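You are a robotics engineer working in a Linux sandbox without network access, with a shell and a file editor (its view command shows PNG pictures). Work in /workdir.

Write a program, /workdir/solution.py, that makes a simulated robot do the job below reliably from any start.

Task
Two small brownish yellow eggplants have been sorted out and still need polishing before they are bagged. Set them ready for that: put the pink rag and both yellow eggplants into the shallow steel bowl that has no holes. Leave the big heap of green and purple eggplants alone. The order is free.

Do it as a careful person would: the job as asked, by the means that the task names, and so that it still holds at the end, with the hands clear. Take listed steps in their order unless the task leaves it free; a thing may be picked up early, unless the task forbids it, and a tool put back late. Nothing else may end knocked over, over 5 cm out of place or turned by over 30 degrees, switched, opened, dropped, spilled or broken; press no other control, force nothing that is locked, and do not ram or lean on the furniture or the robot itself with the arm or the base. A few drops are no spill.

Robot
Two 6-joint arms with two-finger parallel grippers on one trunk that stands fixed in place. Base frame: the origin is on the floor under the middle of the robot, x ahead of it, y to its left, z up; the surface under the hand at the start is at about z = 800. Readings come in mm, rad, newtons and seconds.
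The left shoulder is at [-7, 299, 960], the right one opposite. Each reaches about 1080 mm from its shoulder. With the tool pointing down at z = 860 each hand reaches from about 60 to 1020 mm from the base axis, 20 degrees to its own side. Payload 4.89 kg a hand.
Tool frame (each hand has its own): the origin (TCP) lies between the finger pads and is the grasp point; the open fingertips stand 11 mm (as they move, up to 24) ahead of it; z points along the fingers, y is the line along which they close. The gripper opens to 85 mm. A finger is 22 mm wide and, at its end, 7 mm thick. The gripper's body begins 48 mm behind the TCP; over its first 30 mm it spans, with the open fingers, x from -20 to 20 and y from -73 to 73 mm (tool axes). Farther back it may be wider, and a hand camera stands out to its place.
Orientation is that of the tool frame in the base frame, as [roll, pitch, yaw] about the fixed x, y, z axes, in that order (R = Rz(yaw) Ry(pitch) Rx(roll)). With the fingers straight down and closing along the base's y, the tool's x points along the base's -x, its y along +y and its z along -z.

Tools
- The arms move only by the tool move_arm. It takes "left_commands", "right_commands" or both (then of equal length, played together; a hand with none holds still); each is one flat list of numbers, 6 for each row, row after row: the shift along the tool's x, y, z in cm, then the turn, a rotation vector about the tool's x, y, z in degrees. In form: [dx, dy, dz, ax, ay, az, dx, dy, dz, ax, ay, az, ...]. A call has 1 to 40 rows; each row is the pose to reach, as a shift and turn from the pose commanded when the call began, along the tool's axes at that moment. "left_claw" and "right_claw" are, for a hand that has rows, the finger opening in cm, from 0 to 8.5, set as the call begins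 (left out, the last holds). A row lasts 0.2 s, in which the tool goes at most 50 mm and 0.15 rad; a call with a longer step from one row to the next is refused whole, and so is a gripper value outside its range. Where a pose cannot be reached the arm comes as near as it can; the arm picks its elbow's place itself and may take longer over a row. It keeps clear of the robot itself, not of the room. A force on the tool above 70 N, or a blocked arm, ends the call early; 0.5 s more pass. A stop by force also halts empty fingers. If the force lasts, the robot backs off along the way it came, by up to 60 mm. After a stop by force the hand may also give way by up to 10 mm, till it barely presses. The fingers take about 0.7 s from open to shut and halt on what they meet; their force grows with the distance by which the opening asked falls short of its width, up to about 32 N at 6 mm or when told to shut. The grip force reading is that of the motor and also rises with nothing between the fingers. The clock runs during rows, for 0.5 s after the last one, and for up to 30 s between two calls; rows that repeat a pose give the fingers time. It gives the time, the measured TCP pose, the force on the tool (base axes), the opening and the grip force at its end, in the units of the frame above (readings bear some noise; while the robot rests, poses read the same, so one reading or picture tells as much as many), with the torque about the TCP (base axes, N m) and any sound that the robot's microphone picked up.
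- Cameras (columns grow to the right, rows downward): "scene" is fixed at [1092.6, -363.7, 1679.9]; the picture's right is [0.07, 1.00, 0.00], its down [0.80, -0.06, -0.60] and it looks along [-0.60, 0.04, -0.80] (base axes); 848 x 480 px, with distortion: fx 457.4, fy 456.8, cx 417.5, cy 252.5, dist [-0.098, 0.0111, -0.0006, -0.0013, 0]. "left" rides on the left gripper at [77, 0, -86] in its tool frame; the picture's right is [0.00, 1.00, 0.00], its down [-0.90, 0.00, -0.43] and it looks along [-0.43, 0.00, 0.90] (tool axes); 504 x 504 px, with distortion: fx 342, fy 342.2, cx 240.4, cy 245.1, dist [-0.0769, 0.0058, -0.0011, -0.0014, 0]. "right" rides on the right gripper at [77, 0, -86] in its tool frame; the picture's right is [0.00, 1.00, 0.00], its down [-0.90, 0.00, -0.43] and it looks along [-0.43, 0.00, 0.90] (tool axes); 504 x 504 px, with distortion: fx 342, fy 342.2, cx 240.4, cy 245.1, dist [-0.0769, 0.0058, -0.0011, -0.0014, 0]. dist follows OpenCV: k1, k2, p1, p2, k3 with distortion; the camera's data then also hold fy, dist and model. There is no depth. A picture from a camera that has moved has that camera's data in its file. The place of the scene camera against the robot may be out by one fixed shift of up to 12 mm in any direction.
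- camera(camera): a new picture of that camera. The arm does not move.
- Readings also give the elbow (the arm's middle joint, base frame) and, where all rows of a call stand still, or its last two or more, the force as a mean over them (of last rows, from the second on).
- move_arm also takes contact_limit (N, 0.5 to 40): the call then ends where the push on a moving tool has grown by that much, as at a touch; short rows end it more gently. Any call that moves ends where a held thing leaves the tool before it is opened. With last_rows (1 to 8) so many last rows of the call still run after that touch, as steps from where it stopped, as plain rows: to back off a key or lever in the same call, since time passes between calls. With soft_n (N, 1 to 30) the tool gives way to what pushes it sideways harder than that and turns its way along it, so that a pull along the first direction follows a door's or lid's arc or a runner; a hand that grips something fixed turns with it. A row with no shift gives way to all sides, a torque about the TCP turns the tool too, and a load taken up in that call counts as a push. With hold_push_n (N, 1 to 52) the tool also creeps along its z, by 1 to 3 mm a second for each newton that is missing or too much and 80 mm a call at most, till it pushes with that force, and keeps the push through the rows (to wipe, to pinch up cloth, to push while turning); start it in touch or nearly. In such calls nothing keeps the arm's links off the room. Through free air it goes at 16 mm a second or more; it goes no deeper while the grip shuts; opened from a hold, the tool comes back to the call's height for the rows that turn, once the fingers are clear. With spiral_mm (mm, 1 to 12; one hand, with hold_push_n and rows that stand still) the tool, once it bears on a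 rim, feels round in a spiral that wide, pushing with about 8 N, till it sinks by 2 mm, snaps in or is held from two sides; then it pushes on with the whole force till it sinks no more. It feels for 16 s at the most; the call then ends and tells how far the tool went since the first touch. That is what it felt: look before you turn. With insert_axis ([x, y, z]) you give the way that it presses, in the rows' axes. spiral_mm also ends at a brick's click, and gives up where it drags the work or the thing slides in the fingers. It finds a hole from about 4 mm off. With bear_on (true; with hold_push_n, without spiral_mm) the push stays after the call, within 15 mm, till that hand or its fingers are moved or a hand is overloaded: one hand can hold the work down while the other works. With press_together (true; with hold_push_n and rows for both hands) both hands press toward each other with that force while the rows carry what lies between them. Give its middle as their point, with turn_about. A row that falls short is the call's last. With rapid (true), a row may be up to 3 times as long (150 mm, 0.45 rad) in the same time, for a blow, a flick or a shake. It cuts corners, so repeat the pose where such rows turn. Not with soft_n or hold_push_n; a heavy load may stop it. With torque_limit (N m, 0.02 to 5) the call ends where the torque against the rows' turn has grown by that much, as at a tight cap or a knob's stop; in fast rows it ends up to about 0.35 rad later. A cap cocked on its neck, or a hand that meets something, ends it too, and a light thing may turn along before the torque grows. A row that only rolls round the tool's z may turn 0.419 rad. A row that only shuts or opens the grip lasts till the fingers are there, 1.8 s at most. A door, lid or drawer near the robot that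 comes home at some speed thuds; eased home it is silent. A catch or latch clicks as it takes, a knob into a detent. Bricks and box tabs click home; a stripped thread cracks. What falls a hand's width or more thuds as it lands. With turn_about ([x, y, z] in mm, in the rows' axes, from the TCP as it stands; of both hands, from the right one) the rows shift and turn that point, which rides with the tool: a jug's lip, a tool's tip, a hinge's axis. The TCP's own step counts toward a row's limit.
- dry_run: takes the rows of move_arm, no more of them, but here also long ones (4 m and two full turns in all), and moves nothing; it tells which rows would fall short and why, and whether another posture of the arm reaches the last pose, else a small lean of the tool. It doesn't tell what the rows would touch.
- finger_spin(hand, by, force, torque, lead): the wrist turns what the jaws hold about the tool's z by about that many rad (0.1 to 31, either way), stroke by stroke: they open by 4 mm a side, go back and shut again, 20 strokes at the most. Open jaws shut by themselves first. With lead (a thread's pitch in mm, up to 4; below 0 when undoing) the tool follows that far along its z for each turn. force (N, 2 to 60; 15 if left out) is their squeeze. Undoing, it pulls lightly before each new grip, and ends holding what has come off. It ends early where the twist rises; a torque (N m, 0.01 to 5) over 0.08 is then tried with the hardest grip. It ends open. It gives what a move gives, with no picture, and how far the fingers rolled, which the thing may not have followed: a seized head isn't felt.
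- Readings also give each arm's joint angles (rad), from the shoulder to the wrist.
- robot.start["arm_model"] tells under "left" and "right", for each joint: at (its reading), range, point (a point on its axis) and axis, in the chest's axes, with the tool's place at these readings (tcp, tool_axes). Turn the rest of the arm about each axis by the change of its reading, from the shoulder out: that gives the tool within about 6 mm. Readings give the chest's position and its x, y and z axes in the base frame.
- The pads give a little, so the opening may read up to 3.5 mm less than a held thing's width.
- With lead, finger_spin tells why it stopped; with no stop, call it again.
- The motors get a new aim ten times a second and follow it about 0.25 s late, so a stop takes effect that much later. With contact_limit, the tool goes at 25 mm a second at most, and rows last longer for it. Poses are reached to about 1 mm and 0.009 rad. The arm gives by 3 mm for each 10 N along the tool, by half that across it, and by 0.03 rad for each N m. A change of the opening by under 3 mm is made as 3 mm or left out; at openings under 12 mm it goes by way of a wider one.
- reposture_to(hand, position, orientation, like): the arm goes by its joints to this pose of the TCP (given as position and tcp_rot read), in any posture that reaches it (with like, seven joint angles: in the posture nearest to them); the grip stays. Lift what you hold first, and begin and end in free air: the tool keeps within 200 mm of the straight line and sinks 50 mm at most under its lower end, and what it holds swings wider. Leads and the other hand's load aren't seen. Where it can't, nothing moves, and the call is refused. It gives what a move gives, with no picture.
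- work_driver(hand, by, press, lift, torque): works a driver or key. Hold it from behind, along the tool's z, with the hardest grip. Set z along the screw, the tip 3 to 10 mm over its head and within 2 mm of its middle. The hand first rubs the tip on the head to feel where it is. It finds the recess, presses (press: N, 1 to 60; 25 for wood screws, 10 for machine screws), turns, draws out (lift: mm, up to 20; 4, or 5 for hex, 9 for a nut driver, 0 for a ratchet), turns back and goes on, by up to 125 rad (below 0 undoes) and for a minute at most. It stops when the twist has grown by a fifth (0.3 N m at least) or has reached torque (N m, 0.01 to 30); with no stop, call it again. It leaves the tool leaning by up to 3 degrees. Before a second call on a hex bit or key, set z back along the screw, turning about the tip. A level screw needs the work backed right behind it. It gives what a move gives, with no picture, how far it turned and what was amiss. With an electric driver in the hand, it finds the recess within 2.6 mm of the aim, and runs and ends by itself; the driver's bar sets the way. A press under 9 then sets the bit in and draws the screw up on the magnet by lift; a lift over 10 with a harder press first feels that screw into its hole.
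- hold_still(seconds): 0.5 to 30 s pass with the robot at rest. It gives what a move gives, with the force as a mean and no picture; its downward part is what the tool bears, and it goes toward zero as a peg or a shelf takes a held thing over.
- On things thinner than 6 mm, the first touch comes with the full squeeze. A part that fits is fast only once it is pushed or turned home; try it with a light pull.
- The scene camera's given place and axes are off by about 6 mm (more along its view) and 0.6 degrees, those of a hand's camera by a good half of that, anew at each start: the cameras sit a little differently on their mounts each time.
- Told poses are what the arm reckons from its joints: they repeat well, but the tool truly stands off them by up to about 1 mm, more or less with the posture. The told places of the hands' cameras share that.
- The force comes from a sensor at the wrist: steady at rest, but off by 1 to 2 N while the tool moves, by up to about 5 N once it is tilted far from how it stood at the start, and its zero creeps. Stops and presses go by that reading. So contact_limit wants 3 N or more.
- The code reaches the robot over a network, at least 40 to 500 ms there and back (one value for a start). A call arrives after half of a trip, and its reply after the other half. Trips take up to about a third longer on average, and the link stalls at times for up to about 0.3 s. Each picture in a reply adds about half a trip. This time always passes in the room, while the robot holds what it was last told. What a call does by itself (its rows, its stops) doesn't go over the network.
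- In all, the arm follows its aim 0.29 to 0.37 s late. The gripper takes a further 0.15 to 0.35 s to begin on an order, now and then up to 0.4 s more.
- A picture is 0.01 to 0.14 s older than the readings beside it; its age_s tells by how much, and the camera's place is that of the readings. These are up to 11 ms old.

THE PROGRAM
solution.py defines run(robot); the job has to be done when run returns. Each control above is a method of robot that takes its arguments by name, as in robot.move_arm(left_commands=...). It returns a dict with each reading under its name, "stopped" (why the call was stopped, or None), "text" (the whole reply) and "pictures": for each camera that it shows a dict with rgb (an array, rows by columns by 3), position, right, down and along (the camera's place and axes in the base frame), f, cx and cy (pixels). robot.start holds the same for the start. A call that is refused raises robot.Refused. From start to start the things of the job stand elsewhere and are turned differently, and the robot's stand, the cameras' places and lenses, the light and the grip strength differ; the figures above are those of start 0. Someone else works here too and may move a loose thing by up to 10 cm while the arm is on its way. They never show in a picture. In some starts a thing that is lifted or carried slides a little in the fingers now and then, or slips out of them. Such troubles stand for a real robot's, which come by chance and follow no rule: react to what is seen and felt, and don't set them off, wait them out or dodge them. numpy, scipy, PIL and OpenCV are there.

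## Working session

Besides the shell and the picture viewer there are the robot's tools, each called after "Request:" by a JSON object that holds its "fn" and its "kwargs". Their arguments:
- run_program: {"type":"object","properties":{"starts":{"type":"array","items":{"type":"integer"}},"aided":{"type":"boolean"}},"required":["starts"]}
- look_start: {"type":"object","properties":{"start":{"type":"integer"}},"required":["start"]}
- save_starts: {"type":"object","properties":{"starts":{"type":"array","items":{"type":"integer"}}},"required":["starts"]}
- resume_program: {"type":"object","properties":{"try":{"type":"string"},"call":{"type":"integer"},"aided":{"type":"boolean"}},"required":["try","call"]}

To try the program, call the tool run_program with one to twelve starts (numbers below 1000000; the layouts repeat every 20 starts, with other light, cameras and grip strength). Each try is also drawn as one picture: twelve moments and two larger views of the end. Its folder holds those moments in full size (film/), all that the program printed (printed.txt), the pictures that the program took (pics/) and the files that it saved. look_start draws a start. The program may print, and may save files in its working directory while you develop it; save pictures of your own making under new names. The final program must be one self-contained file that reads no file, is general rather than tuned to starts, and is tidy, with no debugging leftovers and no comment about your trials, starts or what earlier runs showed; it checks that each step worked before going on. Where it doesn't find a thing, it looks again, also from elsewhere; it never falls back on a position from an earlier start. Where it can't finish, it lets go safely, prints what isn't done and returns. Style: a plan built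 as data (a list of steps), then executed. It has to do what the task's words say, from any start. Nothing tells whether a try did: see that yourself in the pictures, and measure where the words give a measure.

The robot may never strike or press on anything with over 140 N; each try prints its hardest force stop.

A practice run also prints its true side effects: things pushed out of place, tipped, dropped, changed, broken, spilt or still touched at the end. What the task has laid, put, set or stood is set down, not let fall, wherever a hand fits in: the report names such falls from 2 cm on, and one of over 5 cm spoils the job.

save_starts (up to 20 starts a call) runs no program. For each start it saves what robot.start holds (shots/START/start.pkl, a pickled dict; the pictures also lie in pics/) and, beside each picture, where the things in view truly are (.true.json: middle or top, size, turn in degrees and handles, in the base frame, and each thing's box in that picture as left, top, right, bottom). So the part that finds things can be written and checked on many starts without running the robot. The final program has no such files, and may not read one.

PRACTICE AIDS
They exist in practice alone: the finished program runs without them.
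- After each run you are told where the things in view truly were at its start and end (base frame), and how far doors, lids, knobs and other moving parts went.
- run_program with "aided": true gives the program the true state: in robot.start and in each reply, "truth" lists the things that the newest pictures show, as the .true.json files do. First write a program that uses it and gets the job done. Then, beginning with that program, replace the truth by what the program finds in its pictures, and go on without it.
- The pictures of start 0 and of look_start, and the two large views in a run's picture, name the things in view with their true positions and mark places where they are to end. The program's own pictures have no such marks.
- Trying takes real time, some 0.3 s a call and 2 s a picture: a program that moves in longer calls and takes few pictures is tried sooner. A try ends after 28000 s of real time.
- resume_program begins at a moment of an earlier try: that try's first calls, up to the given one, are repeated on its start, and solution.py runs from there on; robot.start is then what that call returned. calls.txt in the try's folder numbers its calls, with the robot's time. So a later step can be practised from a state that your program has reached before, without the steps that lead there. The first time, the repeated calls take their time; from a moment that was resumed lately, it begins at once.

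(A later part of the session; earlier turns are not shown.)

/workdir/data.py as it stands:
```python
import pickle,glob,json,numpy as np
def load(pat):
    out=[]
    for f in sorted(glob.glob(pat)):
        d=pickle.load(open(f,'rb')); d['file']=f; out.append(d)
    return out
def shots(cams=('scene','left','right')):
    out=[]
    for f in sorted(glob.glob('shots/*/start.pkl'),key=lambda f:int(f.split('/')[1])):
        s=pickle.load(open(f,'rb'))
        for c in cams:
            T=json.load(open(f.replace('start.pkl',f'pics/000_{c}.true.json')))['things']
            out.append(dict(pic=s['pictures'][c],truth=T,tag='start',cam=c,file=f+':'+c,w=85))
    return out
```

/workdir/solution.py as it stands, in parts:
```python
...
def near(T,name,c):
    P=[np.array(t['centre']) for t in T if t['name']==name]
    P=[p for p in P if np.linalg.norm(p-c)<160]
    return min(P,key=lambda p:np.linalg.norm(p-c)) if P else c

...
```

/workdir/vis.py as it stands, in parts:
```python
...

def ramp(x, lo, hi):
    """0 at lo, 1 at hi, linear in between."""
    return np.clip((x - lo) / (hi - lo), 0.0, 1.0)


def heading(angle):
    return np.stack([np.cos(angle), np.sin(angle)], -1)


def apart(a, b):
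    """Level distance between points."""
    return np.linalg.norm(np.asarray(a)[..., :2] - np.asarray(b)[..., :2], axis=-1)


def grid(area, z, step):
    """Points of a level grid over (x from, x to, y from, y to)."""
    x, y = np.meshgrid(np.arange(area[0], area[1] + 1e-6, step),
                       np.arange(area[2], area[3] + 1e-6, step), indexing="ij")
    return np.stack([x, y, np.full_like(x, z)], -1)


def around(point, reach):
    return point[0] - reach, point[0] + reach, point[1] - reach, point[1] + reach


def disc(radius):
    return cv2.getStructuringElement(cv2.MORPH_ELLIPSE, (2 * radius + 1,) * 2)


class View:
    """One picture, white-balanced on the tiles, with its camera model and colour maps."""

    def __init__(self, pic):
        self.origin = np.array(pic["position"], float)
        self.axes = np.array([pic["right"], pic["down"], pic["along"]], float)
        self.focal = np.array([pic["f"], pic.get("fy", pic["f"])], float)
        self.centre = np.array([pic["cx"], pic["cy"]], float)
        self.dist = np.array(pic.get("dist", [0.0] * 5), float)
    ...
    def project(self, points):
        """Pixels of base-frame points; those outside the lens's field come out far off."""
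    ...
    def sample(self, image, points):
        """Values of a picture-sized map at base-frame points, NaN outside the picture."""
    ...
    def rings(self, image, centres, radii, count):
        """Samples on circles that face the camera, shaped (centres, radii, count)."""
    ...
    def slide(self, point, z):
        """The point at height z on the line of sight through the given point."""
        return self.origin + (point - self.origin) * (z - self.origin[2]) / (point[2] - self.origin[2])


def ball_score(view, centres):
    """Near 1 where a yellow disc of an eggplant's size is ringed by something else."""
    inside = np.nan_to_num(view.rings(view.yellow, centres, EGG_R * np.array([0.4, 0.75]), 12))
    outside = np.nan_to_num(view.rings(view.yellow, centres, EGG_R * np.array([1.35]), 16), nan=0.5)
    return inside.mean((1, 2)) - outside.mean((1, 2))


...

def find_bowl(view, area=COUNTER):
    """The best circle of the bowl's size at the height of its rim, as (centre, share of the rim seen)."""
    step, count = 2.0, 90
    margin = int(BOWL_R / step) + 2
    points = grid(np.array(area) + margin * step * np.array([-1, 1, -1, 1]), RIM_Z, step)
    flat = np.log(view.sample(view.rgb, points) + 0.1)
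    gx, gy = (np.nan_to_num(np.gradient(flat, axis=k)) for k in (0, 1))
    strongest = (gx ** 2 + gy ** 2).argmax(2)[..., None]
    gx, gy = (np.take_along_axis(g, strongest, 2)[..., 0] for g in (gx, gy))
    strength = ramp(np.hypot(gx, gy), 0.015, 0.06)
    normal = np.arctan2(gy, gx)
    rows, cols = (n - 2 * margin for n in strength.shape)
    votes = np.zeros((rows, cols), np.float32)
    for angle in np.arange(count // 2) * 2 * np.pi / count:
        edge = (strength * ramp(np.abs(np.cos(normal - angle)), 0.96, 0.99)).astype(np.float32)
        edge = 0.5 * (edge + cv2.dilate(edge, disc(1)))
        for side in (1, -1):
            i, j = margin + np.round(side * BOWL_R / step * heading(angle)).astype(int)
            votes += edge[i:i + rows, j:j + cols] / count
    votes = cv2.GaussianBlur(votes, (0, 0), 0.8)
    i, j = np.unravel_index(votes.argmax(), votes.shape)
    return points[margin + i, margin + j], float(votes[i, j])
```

View /workdir/v/a.png

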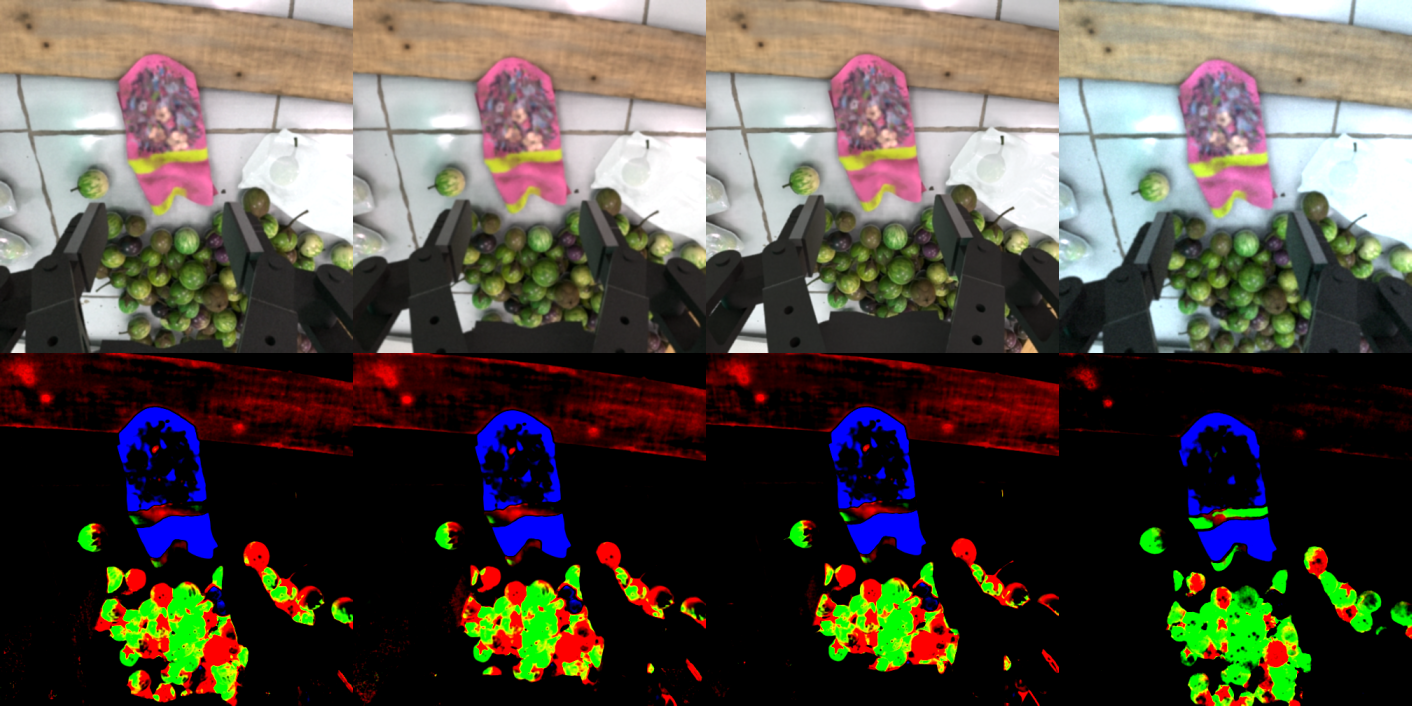

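```bash
cd /workdir; python - <<'E'
src=open('vis.py').read()
helpers=src[src.index('def ramp'):src.index('def ball_score')]
head='''"""Put the pink rag and both brownish yellow eggplants into the shallow steel bowl.

The right hand surveys the counter, a plan is drawn up for whatever is not yet in the bowl,
and its steps are run in turn. Each step checks its own result; after a setback, and after
the last step, the counter is surveyed anew. Lengths are in mm, angles in rad.
"""
from dataclasses import dataclass, field
from functools import cached_property

import cv2
import numpy as np
from scipy.spatial.transform import Rotation

TABLE_Z = 800.0
COUNTER = (150.0, 1150.0, -900.0, 330.0)   # x and y range within the right arm's sight and reach
ARM_BASE = np.array([60.0, -420.0])
EGG_COUNT = 2
EGG_R = 16.0
BOWL_R = 96.0
RIM_Z = TABLE_Z + 43.0
HEAP_MARGIN = 130.0                        # fruit this near to the heap belongs to it

EGG_OPEN, EGG_GRIP, EGG_RELEASE = 66.0, 26.5, 46.0   # finger openings; a tighter grip bruises
EGG_AHEAD = 11.0                           # a held eggplant's middle lies this far ahead of the TCP
RAG_OPEN, RAG_RELEASE = 60.0, 50.0
TRAVEL_Z = TABLE_Z + 190.0                 # the empty hand clears everything on the counter
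PARKED_LEFT = (350.0, 480.0, 1200.0)
VIEWPOINTS = ((470, -150, 1200, 0.25), (470, -520, 1200, 0.25), (720, -450, 1150, 0.0))   # x, y, z, lean
MORE_VIEWPOINTS = ((620, -680, 1150, 0.25), (390, -680, 1150, 0.35), (380, -330, 1150, 0.35),
                   (380, 100, 1150, 0.35), (640, -20, 1150, 0.25), (680, -300, 1120, 0.35))
MAX_ROUNDS = 12


class Setback(Exception):
    """A step did not have its effect; the counter has to be looked over again."""


# ---------------------------------------------------------------- geometry

'''
helpers=helpers.replace('''class View:''','''def upright(yaw, lean=0.0, toward=None):
    """Fingers down, turned by yaw, the wrist leaning to the compass direction `toward` (or yaw)."""
    toward = yaw if toward is None else toward
    tilt = Rotation.from_rotvec(lean * np.array([-np.sin(toward), np.cos(toward), 0.0]))
    return (tilt * Rotation.from_euler("z", yaw)).as_matrix() @ np.diag([-1.0, 1.0, -1.0])


def outward(point):
    """Compass direction from the right arm's base to a point."""
    return float(np.arctan2(point[1] - ARM_BASE[1], point[0] - ARM_BASE[0]))


def at_height(point, z):
    return np.array([point[0], point[1], z], float)


def segment_distance(point, start, end):
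    """Level distance of a point from a segment."""
    way = (end - start)[:2]
    share = np.clip((point - start)[:2] @ way / max(way @ way, 1.0), 0.0, 1.0)
    return apart(point, start[:2] + share * way)


# ---------------------------------------------------------------- seeing

class View:''')
bowl=src[src.index('def find_bowl'):]
open('p_head.py','w').write(head+helpers)
open('p_bowl.py','w').write(bowl)
E
cat > p_see.py <<'E'
@dataclass
class Eggplant:
    centre: np.ndarray
    score: float
    view: View


@dataclass
class Rag:
    points: np.ndarray   # a level grid over the cloth
    inset: np.ndarray    # each point's distance from the cloth's edge

    @property
    def centre(self):
        return self.points.mean(0)

    @property
    def yaw(self):
        """Direction of the long axis."""
        x, y = np.linalg.eigh(np.cov(self.points[:, :2].T))[1][:, 1]
        return float(np.arctan2(y, x))


def ball_score(view, centres):
    """Near 1 where a yellow disc of an eggplant's size is ringed by something else."""
    inside = np.nan_to_num(view.rings(view.yellow, centres, EGG_R * np.array([0.4, 0.75]), 12))
    outside = np.nan_to_num(view.rings(view.yellow, centres, EGG_R * np.array([1.35]), 16), nan=0.5)
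    return inside.mean((1, 2)) - outside.mean((1, 2))


def fit_ball(view, guess):
    """Fit a ball's outline; its apparent size gives a rough height. Returns (centre, contrast)."""
    best, sharpness = np.array(guess, float), 0.0
    for reach, step, rise, band in ((9, 3, 12, 0.22), (3, 1, 4, 0.12), (1, 0.5, 1.5, 0.08)):
        heights = np.clip(best[2] + rise * np.arange(-3, 4), TABLE_Z + 4, TABLE_Z + 70)
        centres = np.concatenate([grid(around(view.slide(best, z), reach), z, step).reshape(-1, 3)
                                  for z in heights])
        values = view.rings(view.yellow, centres, EGG_R * np.array([1 - band, 1 + band]), 40)
        contrast = np.nan_to_num(values[:, 0] - values[:, 1]).mean(1)
        best = centres[contrast.argmax()]
        sharpness = max(sharpness, float(contrast.max()))
    return best, sharpness


def find_eggplants(view, area=COUNTER, least=0.5):
    """Brownish yellow balls of an eggplant's size, the most certain first."""
    points = np.concatenate([grid(area, TABLE_Z + k * EGG_R, 3.0).reshape(-1, 3) for k in (1, 3)])
    seeds = points[np.nan_to_num(view.sample(cv2.blur(view.yellow, (7, 7)), points)) > 0.25]
    if not len(seeds):
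        return []
    scores, pixels = ball_score(view, seeds), view.project(seeds)
    found = []
    while scores.max() > 0.8 * least:
        k = scores.argmax()
        centre, sharpness = fit_ball(view, seeds[k])
        size = view.focal[0] * EGG_R / np.linalg.norm(centre - view.origin)
        scores[np.linalg.norm(pixels - pixels[k], axis=1) < 1.5 * size] = 0
        redness, yellowness = (np.nansum(view.rings(image, centre[None], EGG_R * np.array([0.4, 0.6, 0.8]), 24))
                               for image in (view.red_green, view.green_blue))
        cardboard = ramp(redness / max(yellowness, 1e-3), 0.6, 1.0)
        score = 0.5 * (ball_score(view, centre[None])[0] + sharpness) - 0.4 * cardboard
        if score > least and all(apart(view.slide(centre, e.centre[2]), e.centre) > 1.3 * EGG_R for e in found):
            found.append(Eggplant(centre, float(score), view))
    return sorted(found, key=lambda e: -e.score)


def find_heap(view):
    """Points where green fruit lies thick."""
    points = grid((COUNTER[0], COUNTER[1] + 200, COUNTER[2], COUNTER[3]), TABLE_Z + 20, 4.0)
    green = (np.nan_to_num(view.sample(view.green, points)) > 0.5).astype(np.uint8)
    pink = (np.nan_to_num(view.sample(view.pink, points)) > 0.5).astype(np.uint8)
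    green[cv2.dilate(pink, disc(4)) > 0] = 0
    green = cv2.morphologyEx(green, cv2.MORPH_OPEN, disc(1))
    thick = (green > 0) & (cv2.blur(green.astype(np.float32), (25, 25)) > 0.16)
    return points[::3, ::3][thick[::3, ::3]]


def find_rag(view, area=COUNTER, z=TABLE_Z + 12):
    """The largest patch of cloth that is pink or framed by pink, or None."""
    step = 2.0
    points = grid(area, z, step)
    pink = (np.nan_to_num(view.sample(view.pink, points)) > 0.5).astype(np.uint8)
    pink = cv2.morphologyEx(pink, cv2.MORPH_OPEN, np.ones((2, 2), np.uint8))
    joined = cv2.morphologyEx(pink, cv2.MORPH_CLOSE, disc(13), borderType=cv2.BORDER_CONSTANT, borderValue=0)
    outlines = cv2.findContours(joined, cv2.RETR_EXTERNAL, cv2.CHAIN_APPROX_SIMPLE)[0]
    if not outlines:
        return None
    cloth = cv2.drawContours(np.zeros_like(pink), [max(outlines, key=cv2.contourArea)], -1, 1, cv2.FILLED)
    if (cloth & pink).sum() * step ** 2 < 600:
        return None
    return Rag(points[cloth > 0], step * cv2.distanceTransform(cloth, cv2.DIST_L2, 3)[cloth > 0])


E
cat > t2.py <<'E'
from data import *; import time,collections,sys
exec(open('p_head.py').read()+open('p_see.py').read()+open('p_bowl.py').read())
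D=[d for d in load('runs/003_start*/d*.pkl')+shots() if d['cam']!='scene']
E=collections.defaultdict(list); FP=[];HP=[];RG=collections.defaultdict(list);B=collections.defaultdict(list)
for d in D:
    v=View(d['pic']); tag=d['tag']
    T=[np.array(t['centre'])-[0,0,11] for t in d['truth'] if t['name']=='eggplant' and t['centre'][0]<700]
    for e in find_eggplants(v):
        k=[apart(v.slide(e.centre,t[2]),t) for t in T]
        if k and min(k)<18: E[tag].append(e.score)
        elif not (e.centre[0]>860 and -600<e.centre[1]<-230): FP.append((round(e.score,2),d['file'][-22:],e.centre.round().tolist()))
    h=find_heap(v)
    if len(h): HP.append((tag,len(h),h[:,0].min(),h[:,1].min(),h[:,1].max()))
    r=find_rag(v); tr=[t['centre'] for t in d['truth'] if t['name']=='pink rag']
    if tag in('survey','raghigh','raglow','ragin','eggin'):
        RG[tag].append([len(r.points)*4,apart(r.centre,tr[0]) if tr else -1] if r else [0,0])
    tb=[t['centre'] for t in d['truth'] if t['name']=='scale bowl']
    if tb and tag in('survey','ragover','eggover','ragin','eggin'):
        b,s=find_bowl(v,around(tb[0],130))
        w=max([find_bowl(v,a)[1] for a in ((tb[0][0]+25,tb[0][0]+130,tb[0][1]-130,tb[0][1]+130),(tb[0][0]-130,tb[0][0]-25,tb[0][1]-130,tb[0][1]+130),(tb[0][0]-130,tb[0][0]+130,tb[0][1]+25,tb[0][1]+130),(tb[0][0]-130,tb[0][0]+130,tb[0][1]-130,tb[0][1]-25))])
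        B[tag].append([s,w,apart(b,tb[0])])
for k,A in E.items(): print(k,len(A),np.sort(A)[:4].round(2))
print(len(FP)); [print(f) for f in sorted(FP)[::-1][:8]]
print('heap',len(HP),[h for h in HP if h[0]=='raghigh'][:3],sorted(HP,key=lambda h:h[2])[:3])
for k,A in RG.items(): print('rag',k,np.percentile(A,[0,50,100],axis=0).T.round().tolist())
for k,A in B.items(): print('bowl',k,np.percentile(A,[0,10,50,100],axis=0).T.round(2).tolist())
E
python t2.py 2>&1 | cut -c1-400 | tail -40
```

```text
survey 22 [0.95 0.99 0.99 0.99]
egghigh 19 [0.92 0.93 0.93 0.97]
egglow 16 [0.86 0.96 0.97 0.97]
eggat 16 [0.86 0.9  0.93 0.95]
eggover 23 [0.71 0.74 0.74 0.8 ]
eggin 22 [0.67 0.7  0.73 0.77]
ragin 2 [0.82 1.  ]
start 37 [0.66 0.71 0.83 0.94]
68
(0.79, 'shots/6/start.pkl:left', [1093.0, 344.0, 832.0])
(0.77, 'ots/15/start.pkl:right', [859.0, -382.0, 870.0])
(0.75, 'shots/3/start.pkl:left', [949.0, -131.0, 870.0])
(0.74, 'shots/7/start.pkl:left', [953.0, -189.0, 870.0])
(0.71, 'shots/5/start.pkl:left', [957.0, -189.0, 870.0])
(0.71, 'hots/10/start.pkl:left', [958.0, -141.0, 870.0])
(0.69, 'start16/d01_survey.pkl', [954.0, 4.0, 820.0])
(0.69, 'shots/3/start.pkl:left', [992.0, -188.0, 870.0])
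heap 55 [('raghigh', 158, np.float64(1038.0), np.float64(-528.0), np.float64(-252.0)), ('raghigh', 130, np.float64(1086.0), np.float64(-576.0), np.float64(-372.0)), ('raghigh', 166, np.float64(1038.0), np.float64(-516.0), np.float64(-168.0))] [('start', 148, np.float64(918.0), np.float64(-540.0), np.float64(-312.0)), ('start', 66, np.float64(918.0), np.float64(-576.0), np.float64(-228.0)), ('start
rag survey [[0.0, 7668.0, 14072.0], [0.0, 30.0, 71.0]]
rag raghigh [[14148.0, 14960.0, 15740.0], [4.0, 5.0, 14.0]]
rag raglow [[12812.0, 14140.0, 15392.0], [3.0, 9.0, 17.0]]
rag ragin [[11116.0, 12796.0, 14176.0], [1.0, 5.0, 15.0]]
rag eggin [[10600.0, 12216.0, 14132.0], [0.0, 6.0, 18.0]]
bowl survey [[0.41, 0.52, 0.76, 0.86], [0.26, 0.27, 0.32, 0.42], [2.0, 2.83, 4.47, 11.66]]
bowl ragover [[0.46, 0.49, 0.56, 0.66], [0.23, 0.25, 0.27, 0.4], [0.0, 1.4, 3.41, 10.0]]
bowl ragin [[0.64, 0.68, 0.76, 0.81], [0.26, 0.26, 0.31, 0.37], [0.0, 1.4, 4.24, 8.25]]
bowl eggover [[0.22, 0.3, 0.39, 0.47], [0.21, 0.22, 0.24, 0.29], [2.0, 2.0, 4.0, 73.54]]
bowl eggin [[0.62, 0.63, 0.73, 0.79], [0.25, 0.26, 0.28, 0.38], [0.0, 2.0, 4.0, 10.77]]
```

```bash
cd /workdir; sed -i 's/(25, 25)) > 0.16/(25, 25)) > 0.11/' p_see.py; sed -i 's/^HEAP_MARGIN = 130.0/HEAP_MARGIN = 140.0/' p_head.py
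cat > p_act.py <<'E'


def in_bowl(view, points, bowl, margin):
    """Whether points are seen through the bowl's mouth, which holds at any depth in it."""
    rays = points - view.origin
    on_rim = view.origin + rays * ((RIM_Z - view.origin[2]) / rays[..., 2:])
    return apart(on_rim, bowl) < BOWL_R + margin


class Locator:
    """Crosses lines of sight to a resting eggplant and learns the camera's mounting error from them."""

    def __init__(self):
        self.error = np.zeros(6)   # shift and turn of the camera, in its own axes
        self.certainty = np.diag(np.array([4.0, 4.0, 4.0, 0.006, 0.006, 0.006]) ** -2)

    def locate(self, sightings, learn=False):
        """The eggplant's middle, or None if the sightings disagree."""
        lhs, rhs = [], []
        for seen in sightings:
            ray = seen.centre - seen.view.origin
            across = np.eye(3) - np.outer(ray, ray) / (ray @ ray)
            mount = seen.view.axes.T
            lhs.append(np.hstack([across, -across @ mount, np.cross(ray, mount.T).T]))
            rhs.append(across @ seen.view.origin)
        lhs, rhs = np.vstack(lhs), np.concatenate(rhs)
        by_size = np.mean([seen.centre[2] for seen in sightings])
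        for height, spread in ((by_size, 12.0), (TABLE_Z + EGG_R, 1.0)):
            normal, pull = lhs.T @ lhs, lhs.T @ rhs
            normal[3:, 3:] += self.certainty
            pull[3:] += self.certainty @ self.error
            normal[2, 2] += spread ** -2
            pull[2] += height * spread ** -2
            answer = np.linalg.solve(normal, pull)
            if answer[2] > TABLE_Z + EGG_R + 13:
                break
        if np.abs(lhs @ answer - rhs).max() > 4.5 or np.linalg.norm(answer[3:6]) > 20:
            return None
        if learn:
            self.error, self.certainty = answer[3:], np.linalg.inv(np.linalg.inv(normal)[3:, 3:])
        return answer[:3]


# ---------------------------------------------------------------- moving

class Arm:
    """Moves one hand through poses (position, axes) given in the base frame."""

    def __init__(self, robot, side):
        self.robot, self.side, self.reading = robot, side, robot.start

    @property
    def position(self):
        return np.array(self.reading[f"{self.side}_position"], float)

    @property
    def axes(self):
        return Rotation.from_euler("xyz", self.reading[f"{self.side}_tcp_rot"]).as_matrix()

    @property
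    def opening(self):
        return float(self.reading[f"{self.side}_gripper_width"])

    def path(self, poses, pace, turn=0.14):
        steps, position, axes = [], self.position, self.axes
        for goal, goal_axes in poses:
            spin = Rotation.from_matrix(axes.T @ goal_axes).as_rotvec()
            count = max(1, int(np.ceil(max(np.linalg.norm(goal - position) / pace, np.linalg.norm(spin) / turn))))
            steps += [(position + (goal - position) * share, axes @ Rotation.from_rotvec(spin * share).as_matrix())
                      for share in np.arange(1, count + 1) / count]
            position, axes = goal, goal_axes
        return steps

    def commands(self, steps):
        position, axes = self.position, self.axes
        rows = [np.r_[axes.T @ (p - position) / 10, Rotation.from_matrix(axes.T @ a).as_rotvec(degrees=True)]
                for p, a in steps]
        return {f"{self.side}_commands": np.concatenate(rows).tolist()}

    def send(self, steps, opening=None, **options):
        """Play the steps; returns why they were stopped, or None."""
        if opening is not None:
            options[f"{self.side}_claw"] = opening / 10
        for first in range(0, len(steps), 40):
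            self.reading = self.robot.move_arm(**self.commands(steps[first:first + 40]), **options)
            if self.reading["stopped"]:
                break
        return self.reading["stopped"]

    def reaches(self, poses):
        return "fall short" not in self.robot.dry_run(**self.commands(self.path(poses, 120.0, 0.4)))["text"]

    def move(self, poses, pace=42.0, opening=None):
        stopped = self.send(self.path(poses, pace) + poses[-1:], opening)
        if stopped or np.linalg.norm(self.position - poses[-1][0]) > 10:
            raise Setback(stopped or "the hand fell short of its goal")

    def route(self, position, axes, height=TRAVEL_Z):
        """Poses that lead up to a safe height, across, and down to the goal."""
        poses = [(at_height(self.position, height), self.axes)] if self.position[2] < height - 5 else []
        if position[2] < height - 5:
            poses.append((at_height(position, height), axes))
        return poses + [(np.array(position, float), axes)]

    def first_in_reach(self, ways):
        """The first of some lists of poses that the arm can follow."""
        for poses in ways:
            if self.reaches(poses):
                return poses
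        raise Setback("the place is out of reach")

    def set_fingers(self, opening, **options):
        return self.send([(self.position, self.axes)] * 6, opening, **options)

    def touch(self, goal, axes, expected_z):
        """Creep toward the goal; returns whether something was met. An early stop is tried again."""
        for _ in range(4):
            before = self.position[2]
            if not self.send(self.path([(goal, axes)], 3.5), contact_limit=4):
                return False
            if self.position[2] < expected_z or before - self.position[2] < 3:
                break
        return True

    def look(self):
        return View(self.robot.camera(camera=self.side)["pictures"][self.side])


def stances(point, yaw=0.0):
    """Tool axes for working over a point: upright if the arm can, else leaning out or in."""
    out = outward(point)
    return [upright(yaw, lean, out) for lean in (0.0, 0.2, 0.35, -0.2, -0.35, 0.5)]


def finger_points(opening):
    """Points of the space that the fingers sweep as they close, in tool axes."""
    return np.array([(x, side * y, z) for z in np.arange(20.0, -46.0, -6.5) for x in (-12.0, 0.0, 12.0)
                     for side in (-1, 1) for y in np.linspace(EGG_R + 5, opening / 2 + 9 + 0.42 * (20 - z), 5)])


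def crowding(position, axes, fingers, bowl, fruit):
    """How far the fingers would reach into the safety margin of the bowl's wall or of other fruit."""
    points = position + fingers @ axes.T
    depth = RIM_Z - points[:, 2]
    gap = np.hypot(apart(points, bowl) - BOWL_R + 0.6 * np.maximum(depth, 0), np.minimum(depth, 0)).min()
    for centre in fruit:
        above = np.maximum(points[:, 2] - centre[2] - EGG_R, 0)
        gap = min(gap, np.hypot(apart(points, centre), above).min() - EGG_R)
    return max(0.0, 14.0 - gap)


def cheapest(options, count=25):
    """The values of (cost, value) pairs, the cheapest first."""
    return [value for _, value in sorted(options, key=lambda option: option[0])[:count]]


def half_turn(angle, middle=0.0):
    """The same line's direction within a quarter turn of `middle`."""
    return middle + (angle - middle + np.pi / 2) % np.pi - np.pi / 2


# ---------------------------------------------------------------- the job

@dataclass
class Scene:
    """What a survey has found."""
    bowl: np.ndarray = None
    rag: Rag = None                                  # only if it still has to be fetched
    rag_in_bowl: bool = False
    inside: list = field(default_factory=list)       # middles of the eggplants in the bowl
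    outside: list = field(default_factory=list)      # middles of those still to be fetched


class Job:
    """The steps of the job, and what is known while they run."""

    def __init__(self, robot):
        self.arm, self.spare_arm = Arm(robot, "right"), Arm(robot, "left")
        self.locator = Locator()
        self.scene = Scene()
        self.heap = np.zeros((0, 3))
        self.load = None          # "rag", "eggplant" or None
        self.hang = 0.0           # how far the load reaches below the TCP
        self.rag_layings = 0
        self.eggs_set = 0
        self.dismissed = []       # places where a closer look showed no yellow eggplant
        self.ever_seen = []       # places of eggplants that the rag may have come to cover

    # Looking

    def is_loose(self, seen):
        """Whether a sighting lies outside the bowl and away from the heap."""
        bowl = self.scene.bowl
        return not (bowl is not None and in_bowl(seen.view, seen.centre, bowl, -6)
                    or (apart(self.heap, seen.centre) < HEAP_MARGIN).any())

    def survey(self):
        """Look the counter over, from more places as long as something is missing."""
        self.scene, bowls, rags, eggs = Scene(), [], [], []
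        for number, (x, y, z, lean) in enumerate(VIEWPOINTS + MORE_VIEWPOINTS, 1):
            route = self.arm.route((x, y, z), upright(0.0, lean))
            if not self.arm.reaches(route):
                continue
            self.arm.move(route, opening=85.0)
            view = self.arm.look()
            bowls.append(find_bowl(view))
            rags.append(find_rag(view))
            eggs += find_eggplants(view, least=0.6)
            self.heap = np.vstack([self.heap, find_heap(view)])
            if number >= len(VIEWPOINTS) and self.sum_up(bowls, rags, eggs, 0.82):
                return
        self.sum_up(bowls, rags, eggs, 0.6)

    def sum_up(self, bowls, rags, eggs, least):
        """Fill in the scene from the views so far; returns whether everything is accounted for."""
        scene = self.scene
        if scene.bowl is None:
            centre, share = max(bowls, key=lambda bowl: bowl[1], default=(None, 0.0))
            if share < 0.45:
                return False
            self.inspect_bowl(centre)
        if not scene.rag_in_bowl:
            scene.rag = max(filter(None, rags), key=lambda rag: len(rag.points), default=None)
        scene.outside = []
        for seen in sorted(eggs, key=lambda e: -e.score):
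            known = scene.outside + self.dismissed
            if seen.score > least and self.is_loose(seen) and all(apart(seen.centre, k) > 55 for k in known):
                scene.outside.append(seen.centre)
        settled = len(scene.inside) if least < 0.8 else min(len(scene.inside), self.eggs_set)
        scene.outside = scene.outside[:max(EGG_COUNT - settled, 0)]
        self.ever_seen += scene.outside
        return bool(scene.rag or scene.rag_in_bowl) and len(scene.inside) + len(scene.outside) >= EGG_COUNT

    def inspect_bowl(self, guess):
        """Look into the bowl from above and note where it stands and what lies in it."""
        for _ in range(3):
            spot = at_height(guess + [10.0, 0.0, 0.0], TABLE_Z + 215)
            self.arm.move(self.arm.first_in_reach(self.arm.route(spot, axes) for axes in stances(spot)),
                          opening=85.0)
            view = self.arm.look()
            bowl, share = find_bowl(view, around(guess, 140))
            if share > 0.45 and apart(bowl, guess) < 25:
                break
            guess = bowl
        else:
            raise Setback("the bowl is not where it seemed to be")
        scene, area = self.scene, around(bowl, 200)
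        scene.bowl = bowl
        scene.inside = [seen.view.slide(seen.centre, TABLE_Z + 22) for seen in find_eggplants(view, area, 0.55)
                        if in_bowl(view, seen.centre, bowl, -6)][:EGG_COUNT]
        rag = find_rag(view, area)
        wanted = 0.98 if self.rag_layings < 3 and not scene.inside else 0.85
        scene.rag_in_bowl = rag is not None and in_bowl(view, rag.points, bowl, 2).mean() > wanted

    # Steps

    def park_spare_arm(self):
        self.spare_arm.move(self.spare_arm.route(PARKED_LEFT, upright(0.0)))

    def take_rag(self, rag):
        arm, fingers = self.arm, finger_points(RAG_OPEN)
        for _ in range(3):
            spot = at_height(rag.centre, TABLE_Z + 200)
            arm.move(arm.first_in_reach(arm.route(spot, axes) for axes in stances(spot)), opening=RAG_OPEN)
            rag = find_rag(arm.look(), around(spot, 240))
            if rag is None:
                raise Setback("the rag is not where it was seen")
            *route, (pinch, axes) = arm.first_in_reach(
                arm.route(point - 100 * axes[:, 2], axes, TABLE_Z + 150) + [(point, axes)]
                for point, axes in self.rag_pinches(rag, fingers))
            arm.move(route)
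            closer = find_rag(arm.look(), around(spot, 240))
            if closer and apart(closer.centre, rag.centre) < 22:
                break
            rag = closer or rag
        else:
            raise Setback("the rag does not stay in one place")
        arm.move([(pinch - 42 * axes[:, 2], axes)], pace=30.0)
        arm.touch(pinch + 14 * axes[:, 2], axes, TABLE_Z + 30)
        arm.set_fingers(0.0, hold_push_n=5)
        arm.move([(arm.position - 12 * axes[:, 2], axes)], pace=4.0, opening=0.0)
        if not 1.0 < arm.opening < 22.0:
            raise Setback("the fingers did not catch the rag")
        self.load, self.hang = "rag", float(apart(rag.points, pinch).max()) + 5

    def rag_pinches(self, rag, fingers):
        """Poses that pinch the rag across and near its middle, clear of the bowl's wall and of fruit."""
        fruit = self.ever_seen + self.scene.inside + list(self.heap[apart(self.heap, rag.centre) < 110][::4])
        options, centre, yaw = [], rag.centre, rag.yaw
        for point, inset in zip(rag.points[::13], rag.inset[::13]):
            point = at_height(point, TABLE_Z + 22)
            for twist in (0.0, 0.8, -0.8):
                axes = upright(half_turn(yaw + twist, outward(point)))
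                cost = (apart(point, centre) + 3 * max(0.0, 18 - inset) + 25 * abs(twist)
                        + 8 * crowding(point, axes, fingers, self.scene.bowl, fruit))
                options.append((cost, (point, half_turn(yaw + twist, outward(point)))))
        return [(point, upright(yaw, lean)) for point, yaw in cheapest(options, 6)
                for lean in (0.0, -0.2, 0.2, -0.4, 0.4)]

    def take_eggplant(self, centre):
        for _ in range(3):
            grasp = self.reach_round_eggplant(centre)
            if grasp:
                break
        else:
            raise Setback("the eggplant does not stay in one place")
        arm = self.arm
        arm.move([grasp], pace=3.0, opening=EGG_RELEASE)
        arm.set_fingers(EGG_GRIP)
        self.load, self.hang = "eggplant", EGG_AHEAD + EGG_R
        self.scene.outside = [other for other in self.scene.outside if other is not centre]
        if not self.holds():
            self.load = None
            raise Setback("the fingers did not close on the eggplant")

    def sight(self, near, reach, least=0.5):
        """The loose eggplant nearest to a point in a new picture, or None."""
        view = self.arm.look()
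        seen = [(apart(view.slide(e.centre, near[2]), near), e)
                for e in find_eggplants(view, around(near, reach + 30), least) if self.is_loose(e)]
        return next(iter(cheapest([pair for pair in seen if pair[0] < reach])), None)

    def hover(self, centre, ahead, yaws, height):
        """Hold the hand so that the eggplant lies `ahead` of it, in tool axes."""
        self.arm.move(self.arm.first_in_reach(
            self.arm.route(centre - axes @ ahead, axes, height)
            for tried in zip(*(stances(centre, yaw) for yaw in yaws)) for axes in tried), opening=EGG_OPEN)

    def reach_round_eggplant(self, guess):
        """Sight an eggplant from several sides and bring the open fingers down round it.

        Returns the pose in which to close them, or None if it moved meanwhile.
        """
        arm = self.arm
        self.hover(guess, np.array([35.0, 0.0, 175.0]), [0.0, outward(guess)], TRAVEL_Z)
        sightings = [self.sight(guess, 150, 0.7)]
        if not sightings[0]:
            self.dismissed.append(guess)
            raise Setback("no yellow eggplant lies where one was seen")
        centre = sightings[0].centre
        for ahead, yaws in (((-10.0, 0.0, 115.0), (1.2, -1.2)), ((70.0, 0.0, 115.0), (0.0, outward(centre)))):
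            self.hover(centre, np.array(ahead), yaws, 0.0)
            sightings.append(self.sight(centre, 40))
            centre = self.locator.locate(sightings) if all(sightings) else None
            if centre is None:
                return None
        *route, (_, axes) = arm.first_in_reach(
            [(centre - (EGG_AHEAD + back) * axes[:, 2], axes) for back in (100, 60, 0)]
            for axes in self.egg_grasps(centre, sightings[-1].view))
        arm.move(route)
        sightings.append(self.sight(centre, 30))
        centre = self.locator.locate(sightings) if all(sightings) else None
        if centre is None:
            return None
        grasp = centre - EGG_AHEAD * axes[:, 2]
        arm.move([(grasp - 32 * axes[:, 2], axes)], pace=20.0)
        if arm.touch(grasp, axes, grasp[2] + 6):
            if arm.position[2] > grasp[2] + 14:
                return None
            arm.move([(arm.position - 6 * axes[:, 2], axes)])
        sightings.append(self.sight(centre, 25, 0.4))
        centre = self.locator.locate(sightings, learn=True) if all(sightings) else None
        if centre is None:
            return None
        return at_height(centre - EGG_AHEAD * axes[:, 2], arm.position[2]), axes

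    def egg_grasps(self, centre, view):
        """Tool axes for taking an eggplant, those that leave the fingers most room first."""
        fingers = finger_points(EGG_OPEN)
        tips = fingers[fingers[:, 2] > 0]
        fruit = [other for other in self.scene.outside if apart(other, centre) > 60]
        on_table = centre[2] < TABLE_Z + EGG_R + 13
        options = []
        for yaw in outward(centre) + np.radians(np.arange(-90, 91, 15)):
            for lean in (0.0, 0.25, -0.25, 0.45, -0.45):
                axes = upright(yaw, lean)
                position = centre - EGG_AHEAD * axes[:, 2]
                footprint = (position + tips @ axes.T) * [1, 1, 0] + [0, 0, centre[2]]
                clutter = np.nan_to_num(view.sample(view.clutter, footprint)).mean() if on_table else 0.0
                cost = crowding(position, axes, fingers, self.scene.bowl, fruit) + 20 * clutter
                options.append((cost + 1.5 * abs(yaw) + 8 * abs(lean), axes))
        return cheapest(options, len(options))

    def holds(self):
        if self.load == "rag":
            return self.arm.opening > 1.0
        return self.load == "eggplant" and EGG_GRIP + 1.2 < self.arm.opening < 2 * EGG_R + 6

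    def carry(self, poses, pace=28.0):
        """Move with the load and make sure that it is still there."""
        try:
            self.arm.move(poses, pace)
        finally:
            if not self.holds():
                lost, self.load = self.load, None
                raise Setback(f"the {lost} slipped out of the fingers")

    def bring_over_bowl(self):
        """Lift the load, carry it over the bowl and make sure that the bowl is under it."""
        arm, scene = self.arm, self.scene
        start, axes = arm.position, arm.axes
        tops = [RIM_Z] + [egg[2] + 42 for egg in scene.inside + scene.outside
                          if segment_distance(egg, start, scene.bowl) < 70]
        height = max(max(tops) + 14 + self.hang, start[2] + 25)
        self.carry([(start + axes[:, 2] * (height - start[2]) / axes[2, 2], axes)], pace=16.0)
        for _ in range(4):
            spot = at_height(scene.bowl - [25.0 if self.load == "eggplant" else 0.0, 0.0, 0.0], height)
            self.carry(arm.first_in_reach(arm.route(spot, axes, height) for axes in stances(spot)))
            bowl, share = find_bowl(arm.look(), around(scene.bowl, 140))
            if share < 0.33:
                height += 50
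                continue
            shift, scene.bowl = bowl - scene.bowl, bowl
            scene.inside = [egg + shift for egg in scene.inside]
            if np.linalg.norm(shift) < 15:
                return
        raise Setback("the bowl is not to be seen under the hand")

    def set_down(self, places, release):
        """Lower the load at the first (point, axes) in reach till it bears, let go and rise."""
        arm = self.arm
        above, near, (point, axes) = arm.first_in_reach(
            [(at_height(point, z), axes) for z in (arm.position[2], TABLE_Z + 68, TABLE_Z + 30)]
            for point, axes in places)
        self.carry([above, near], pace=16.0)
        arm.touch(at_height(point, TABLE_Z + 22), axes, TABLE_Z + 40)
        self.load = None
        arm.set_fingers(release)
        arm.move([(at_height(arm.position, TABLE_Z + 130), axes)], pace=20.0)

    def lay_rag(self):
        bowl = self.scene.bowl
        self.set_down([(bowl, axes) for axes in stances(bowl)], RAG_RELEASE)
        self.rag_layings += 1
        self.inspect_bowl(bowl)
        if not self.scene.rag_in_bowl:
            raise Setback("the rag does not lie wholly in the bowl")

    def set_eggplant(self):
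        scene, fingers, options = self.scene, finger_points(EGG_RELEASE), []
        for radius in (14.0, 26.0, 38.0):
            for bearing in np.radians(np.arange(0, 360, 20)):
                point = at_height(scene.bowl[:2] + radius * heading(bearing), TABLE_Z + 32)
                squeeze = sum(max(0.0, 52 - apart(point, egg)) for egg in scene.inside)
                for yaw in (0.0, 0.5, -0.5, 1.0, -1.0):
                    cost = (squeeze + crowding(point, upright(yaw), fingers, scene.bowl, scene.inside)
                            + 0.2 * abs(radius - 26) + 6 * abs(yaw) + 0.04 * apart(point, self.arm.position))
                    options.append((cost, (point, yaw)))
        best = cheapest(options, 4)
        before = len(scene.inside)
        self.set_down([(point, stances(point, yaw)[k]) for k in range(3) for point, yaw in best], EGG_RELEASE)
        self.eggs_set += 1
        self.inspect_bowl(scene.bowl)
        if len(scene.inside) <= before < EGG_COUNT:
            raise Setback("the eggplant is not to be seen in the bowl")

    def let_go(self):
        """Set down whatever is still held right where the hand is, open the fingers and rise clear."""
        arm = self.arm
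        if self.holds():
            arm.touch(at_height(arm.position, TABLE_Z + 20), arm.axes, TABLE_Z + 40)
        self.load = None
        if arm.opening < EGG_RELEASE:
            arm.set_fingers(RAG_RELEASE)
        if arm.position[2] < TRAVEL_Z:
            back = arm.position - arm.axes[:, 2] * min(TRAVEL_Z - arm.position[2], 80.0)
            arm.send(arm.path([(back, arm.axes), (at_height(back, TRAVEL_Z), arm.axes)], 25.0))


def make_plan(job):
    """The steps that are left, as (description, action, arguments).

    The rag goes in first, as a bed for the eggplants; of these the lower one is taken first,
    because its known height on the counter helps to calibrate the camera.
    """
    scene, plan = job.scene, []
    if scene.bowl is None:
        return plan
    if scene.rag:
        plan += [("take the rag", job.take_rag, (scene.rag,)),
                 ("bring it over the bowl", job.bring_over_bowl, ()),
                 ("lay it in the bowl", job.lay_rag, ())]
    for centre in sorted(scene.outside, key=lambda egg: egg[2]):
        plan += [("take a yellow eggplant", job.take_eggplant, (centre,)),
                 ("bring it over the bowl", job.bring_over_bowl, ()),
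                 ("set it in the bowl", job.set_eggplant, ())]
    return plan


def undone(scene):
    """What the scene shows to be still missing from the job."""
    if scene.bowl is None:
        return ["the steel bowl was not found, so nothing is known to be in it"]
    missing = [] if scene.rag_in_bowl else ["the pink rag is not in the bowl"]
    count = max(EGG_COUNT - len(scene.inside), len(scene.outside))
    return missing + ([f"{count} yellow eggplant(s) not seen in the bowl"] if count else [])


def run(robot):
    job = Job(robot)
    opening = [("park the left arm", job.park_spare_arm, ())]
    for round_number in range(MAX_ROUNDS + 1):
        description = "survey the counter"
        try:
            for description, action, arguments in opening + [(description, job.survey, ())]:
                action(*arguments)
            opening = []
            plan = make_plan(job)
            if not plan or round_number == MAX_ROUNDS:
                break
            for description, action, arguments in plan:
                print(description)
                action(*arguments)
        except (Setback, robot.Refused) as setback:
            print(f"setback in '{description}': {setback}")
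            job.let_go()
    missing = undone(job.scene)
    print("Not done: " + "; ".join(missing) if missing else "Done: the rag and both eggplants are in the bowl.")
E
cat > p_dev.py <<'E'


# ---- development wrapper
import pickle as _pk, builtins as _b
_LOG = open('log.txt', 'w')
def print(*a):
    _b.print(*a, file=_LOG, flush=True)
    if str(a[0]).startswith(('setback', 'Done', 'Not done')): _b.print(str(a[0])[:160])
class _Rec:
    def __init__(s, r): s.r = r; s.start = r.start; s.Refused = r.Refused; s.n = 0; s.last = r.start
    def dry_run(s, **k):
        o = s.r.dry_run(**k)
        if 'fall short' in o['text']: print('    dry', o['text'][:110].replace('\n', ' '))
        return o
    def move_arm(s, **k):
        o = s.r.move_arm(**k); s.last = o
        print('   ', o['time'], o['right_position'], 'F', o['right_ft_force'], 'w', o['right_gripper_width'], o['right_grasp_force'], {a: b for a, b in k.items() if 'commands' not in a}, (o['stopped'] or '')[:150])
        return o
    def camera(s, **k):
        o = s.r.camera(**k); s.n += 1
        T = o.get('truth', [])
        _pk.dump(dict(pic=o['pictures'][k['camera']], truth=T, cam=k['camera'], tag='x', pos=s.last['right_position'], w=s.last['right_gripper_width']), open(f'd{s.n:03d}.pkl', 'wb'))
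        print('  pic', s.n, [(t['name'][:3], [int(x) for x in t['centre']]) for t in T if t['name'] in ('pink rag', 'scale bowl') or t['name'] == 'eggplant' and t['centre'][0] < 860])
        return o
def _wrap(cls, name, show):
    f = getattr(cls, name)
    def g(s, *a, **k):
        o = f(s, *a, **k); print('  *', name, show(s, o, a)); return o
    setattr(cls, name, g)
_r = lambda x: None if x is None else np.round(x, 1).tolist()
_sc = lambda s, o, a: dict(bowl=_r(s.scene.bowl), rag=s.scene.rag and _r(s.scene.rag.centre), rin=s.scene.rag_in_bowl, ins=_r(s.scene.inside), out=_r(s.scene.outside), heap=len(s.heap))
_wrap(Job, 'survey', _sc); _wrap(Job, 'inspect_bowl', _sc); _wrap(Job, 'bring_over_bowl', _sc)
_wrap(Locator, 'locate', lambda s, o, a: (_r(o), _r(a[0][-1].centre), round(a[0][-1].score, 2), _r(s.error[:3])))
_fb = find_bowl
def find_bowl(*a):
    o = _fb(*a); print('  * bowl', _r(o[0]), round(o[1], 2)); return o
_run = run
def run(robot): _run(_Rec(robot))
E
cat > build.sh <<'E'
cat p_head.py p_see.py p_bowl.py p_act.py > clean.py
if [ "$1" = final ]; then cp clean.py solution.py; else cat clean.py p_dev.py > solution.py; fi
python -c "import clean" 
E
sh build.sh; wc -l clean.py
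```

```text
807 clean.py
```

Request:
{"fn": "run_program", "kwargs": {"starts": [3,7,17], "aided": true}}

```text
start 3: the program ran to its end; ended at 143 s after 118 calls; force stops 0; side effects: none; picture: runs/005_start3/film.png
truly, at the start (base frame, mm): pink rag middle [865.0, -429.0, 809.0], its own corners [[798.0, -394.0, 801.0], [803.0, -487.0, 801.0], [948.0, -454.0, 801.0], [936.0, -361.0, 801.0]], 46% lying open; scale bowl middle [510.0, -143.0, 822.0], turned -180.0 degrees; eggplant middle [432.0, 22.0, 859.0], turned -90.0 degrees; eggplant middle [241.0, -385.0, 827.0], turned 34.0 degrees; sponge middle [430.0, 20.0, 816.0]; dotted cloth middle [531.0, -803.0, 837.0], its own corners [[396.0, -672.0, 801.0], [410.0, -917.0, 801.0], [658.0, -937.0, 801.0], [658.0, -660.0, 801.0]], 55% lying open; clear bag middle [810.0, 100.0, 860.0], its own corners [[705.0, 192.0, 854.0], [668.0, 94.0, 858.0], [919.0, 11.0, 864.0], [948.0, 117.0, 861.0]], 95% lying open; weathered board middle [748.0, -527.0, 808.0], turned -95.0 degrees; clear bag middle [808.0, 139.0, 854.0], its own corners [[663.0, 160.0, 856.0], [692.0, 51.0, 857.0], [951.0, 118.0, 854.0], [922.0, 222.0, 838.0]], 99% lying open
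truly, at the end (base frame, mm): pink rag middle [513.0, -175.0, 814.0], its own corners [[472.0, -173.0, 805.0], [451.0, -201.0, 823.0], [539.0, -220.0, 823.0], [538.0, -119.0, 805.0]], 29% lying open; scale bowl middle [510.0, -143.0, 822.0], turned -180.0 degrees; eggplant middle [535.0, -158.0, 833.0], turned -100.0 degrees; eggplant middle [475.0, -154.0, 832.0], turned 39.0 degrees; sponge middle [430.0, 20.0, 816.0]; clear bag middle [810.0, 100.0, 860.0], its own corners [[705.0, 192.0, 854.0], [668.0, 94.0, 858.0], [919.0, 11.0, 864.0], [948.0, 117.0, 861.0]], 95% lying open; clear bag middle [851.0, 51.0, 858.0], its own corners [[720.0, 114.0, 856.0], [714.0, 3.0, 856.0], [977.0, -5.0, 876.0], [984.0, 91.0, 858.0]], 97% lying open; welded bag block middle [825.0, 84.0, 842.0], turned -89.0 degrees; cardboard box middle [816.0, 103.0, 868.0], turned -90.0 degrees; welded bag block middle [821.0, 82.0, 818.0], turned -90.0 degrees; clear bag middle [808.0, 139.0, 854.0], its own corners [[663.0, 160.0, 856.0], [692.0, 51.0, 857.0], [951.0, 118.0, 854.0], [922.0, 222.0, 838.0]], 99% lying open
truly, parts that move: right low cupboard door turns from 0 (shut) to 108 (open) degrees: 0 at the start, 0 to 0 on the way, 0 at the end
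Done: the rag and both eggplants are in the bowl.

start 7: the program ran to its end; ended at 133 s after 105 calls; force stops 0; side effects: none; picture: runs/005_start7/film.png
truly, at the start (base frame, mm): pink rag middle [865.0, -479.0, 809.0], its own corners [[798.0, -444.0, 801.0], [803.0, -537.0, 801.0], [948.0, -504.0, 801.0], [936.0, -411.0, 801.0]], 46% lying open; scale bowl middle [543.0, -197.0, 822.0], turned 4.0 degrees; eggplant middle [432.0, -28.0, 859.0], turned -90.0 degrees; eggplant middle [344.0, -235.0, 827.0], turned 68.0 degrees; sponge middle [430.0, -30.0, 816.0]
truly, at the end (base frame, mm): pink rag middle [541.0, -189.0, 816.0], its own corners [[497.0, -150.0, 814.0], [486.0, -189.0, 805.0], [600.0, -229.0, 805.0], [586.0, -144.0, 809.0]], 29% lying open; scale bowl middle [543.0, -197.0, 822.0], turned 4.0 degrees; eggplant middle [552.0, -144.0, 820.0], turned -29.0 degrees; eggplant middle [486.0, -218.0, 824.0], turned 110.0 degrees; sponge middle [430.0, -30.0, 816.0]; clear bag middle [810.0, 50.0, 860.0], its own corners [[705.0, 142.0, 854.0], [668.0, 44.0, 858.0], [919.0, -39.0, 864.0], [948.0, 67.0, 861.0]], 95% lying open; clear bag middle [851.0, 1.0, 858.0], its own corners [[720.0, 64.0, 856.0], [714.0, -47.0, 856.0], [976.0, -55.0, 876.0], [984.0, 41.0, 858.0]], 97% lying open; welded bag block middle [825.0, 34.0, 842.0], turned -89.0 degrees; cardboard box middle [816.0, 53.0, 868.0], turned -90.0 degrees; welded bag block middle [821.0, 32.0, 818.0], turned -90.0 degrees; clear bag middle [808.0, 89.0, 854.0], its own corners [[663.0, 110.0, 856.0], [692.0, 1.0, 857.0], [951.0, 68.0, 854.0], [922.0, 172.0, 838.0]], 99% lying open; eggplant middle [884.0, -331.0, 818.0], turned -106.0 degrees; clear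 bag middle [870.0, 52.0, 857.0], its own corners [[740.0, -13.0, 861.0], [825.0, -82.0, 862.0], [993.0, 116.0, 868.0], [913.0, 172.0, 859.0]], 96% lying open; clear bag middle [889.0, 42.0, 864.0], its own corners [[749.0, 39.0, 865.0], [792.0, -60.0, 865.0], [999.0, 51.0, 893.0], [981.0, 143.0, 860.0]], 89% lying open; clear bag middle [878.0, 63.0, 872.0], its own corners [[757.0, 116.0, 862.0], [751.0, 7.0, 860.0], [995.0, 23.0, 871.0], [991.0, 123.0, 867.0]], 87% lying open; started bag middle [937.0, -257.0, 813.0], its own corners [[1048.0, -172.0, 819.0], [953.0, -119.0, 842.0], [841.0, -346.0, 822.0], [924.0, -388.0, 808.0]], 88% lying open
Done: the rag and both eggplants are in the bowl.

start 17: the program ran to its end; ended at 158 s after 109 calls; force stops 0; side effects: none; picture: runs/005_start17/film.png
truly, at the start (base frame, mm): pink rag middle [965.0, -479.0, 809.0], its own corners [[898.0, -443.0, 801.0], [903.0, -537.0, 801.0], [1048.0, -504.0, 801.0], [1036.0, -411.0, 801.0]], 46% lying open; scale bowl middle [521.0, -418.0, 822.0], turned -75.0 degrees; eggplant middle [532.0, -28.0, 859.0], turned -90.0 degrees; eggplant middle [377.0, -413.0, 827.0], turned -20.0 degrees; sponge middle [530.0, -30.0, 816.0]; dotted cloth middle [631.0, -852.0, 837.0], its own corners [[496.0, -722.0, 801.0], [511.0, -967.0, 801.0], [758.0, -987.0, 801.0], [758.0, -710.0, 801.0]], 55% lying open
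truly, at the end (base frame, mm): pink rag middle [516.0, -419.0, 813.0], its own corners [[480.0, -348.0, 821.0], [457.0, -432.0, 805.0], [552.0, -458.0, 805.0], [585.0, -373.0, 819.0]], 39% lying open; scale bowl middle [521.0, -418.0, 822.0], turned -75.0 degrees; eggplant middle [545.0, -434.0, 832.0], turned -85.0 degrees; eggplant middle [492.0, -420.0, 832.0], turned -21.0 degrees; weathered board middle [848.0, -577.0, 808.0], turned -95.0 degrees; sponge middle [530.0, -30.0, 816.0]
Done: the rag and both eggplants are in the bowl.
```

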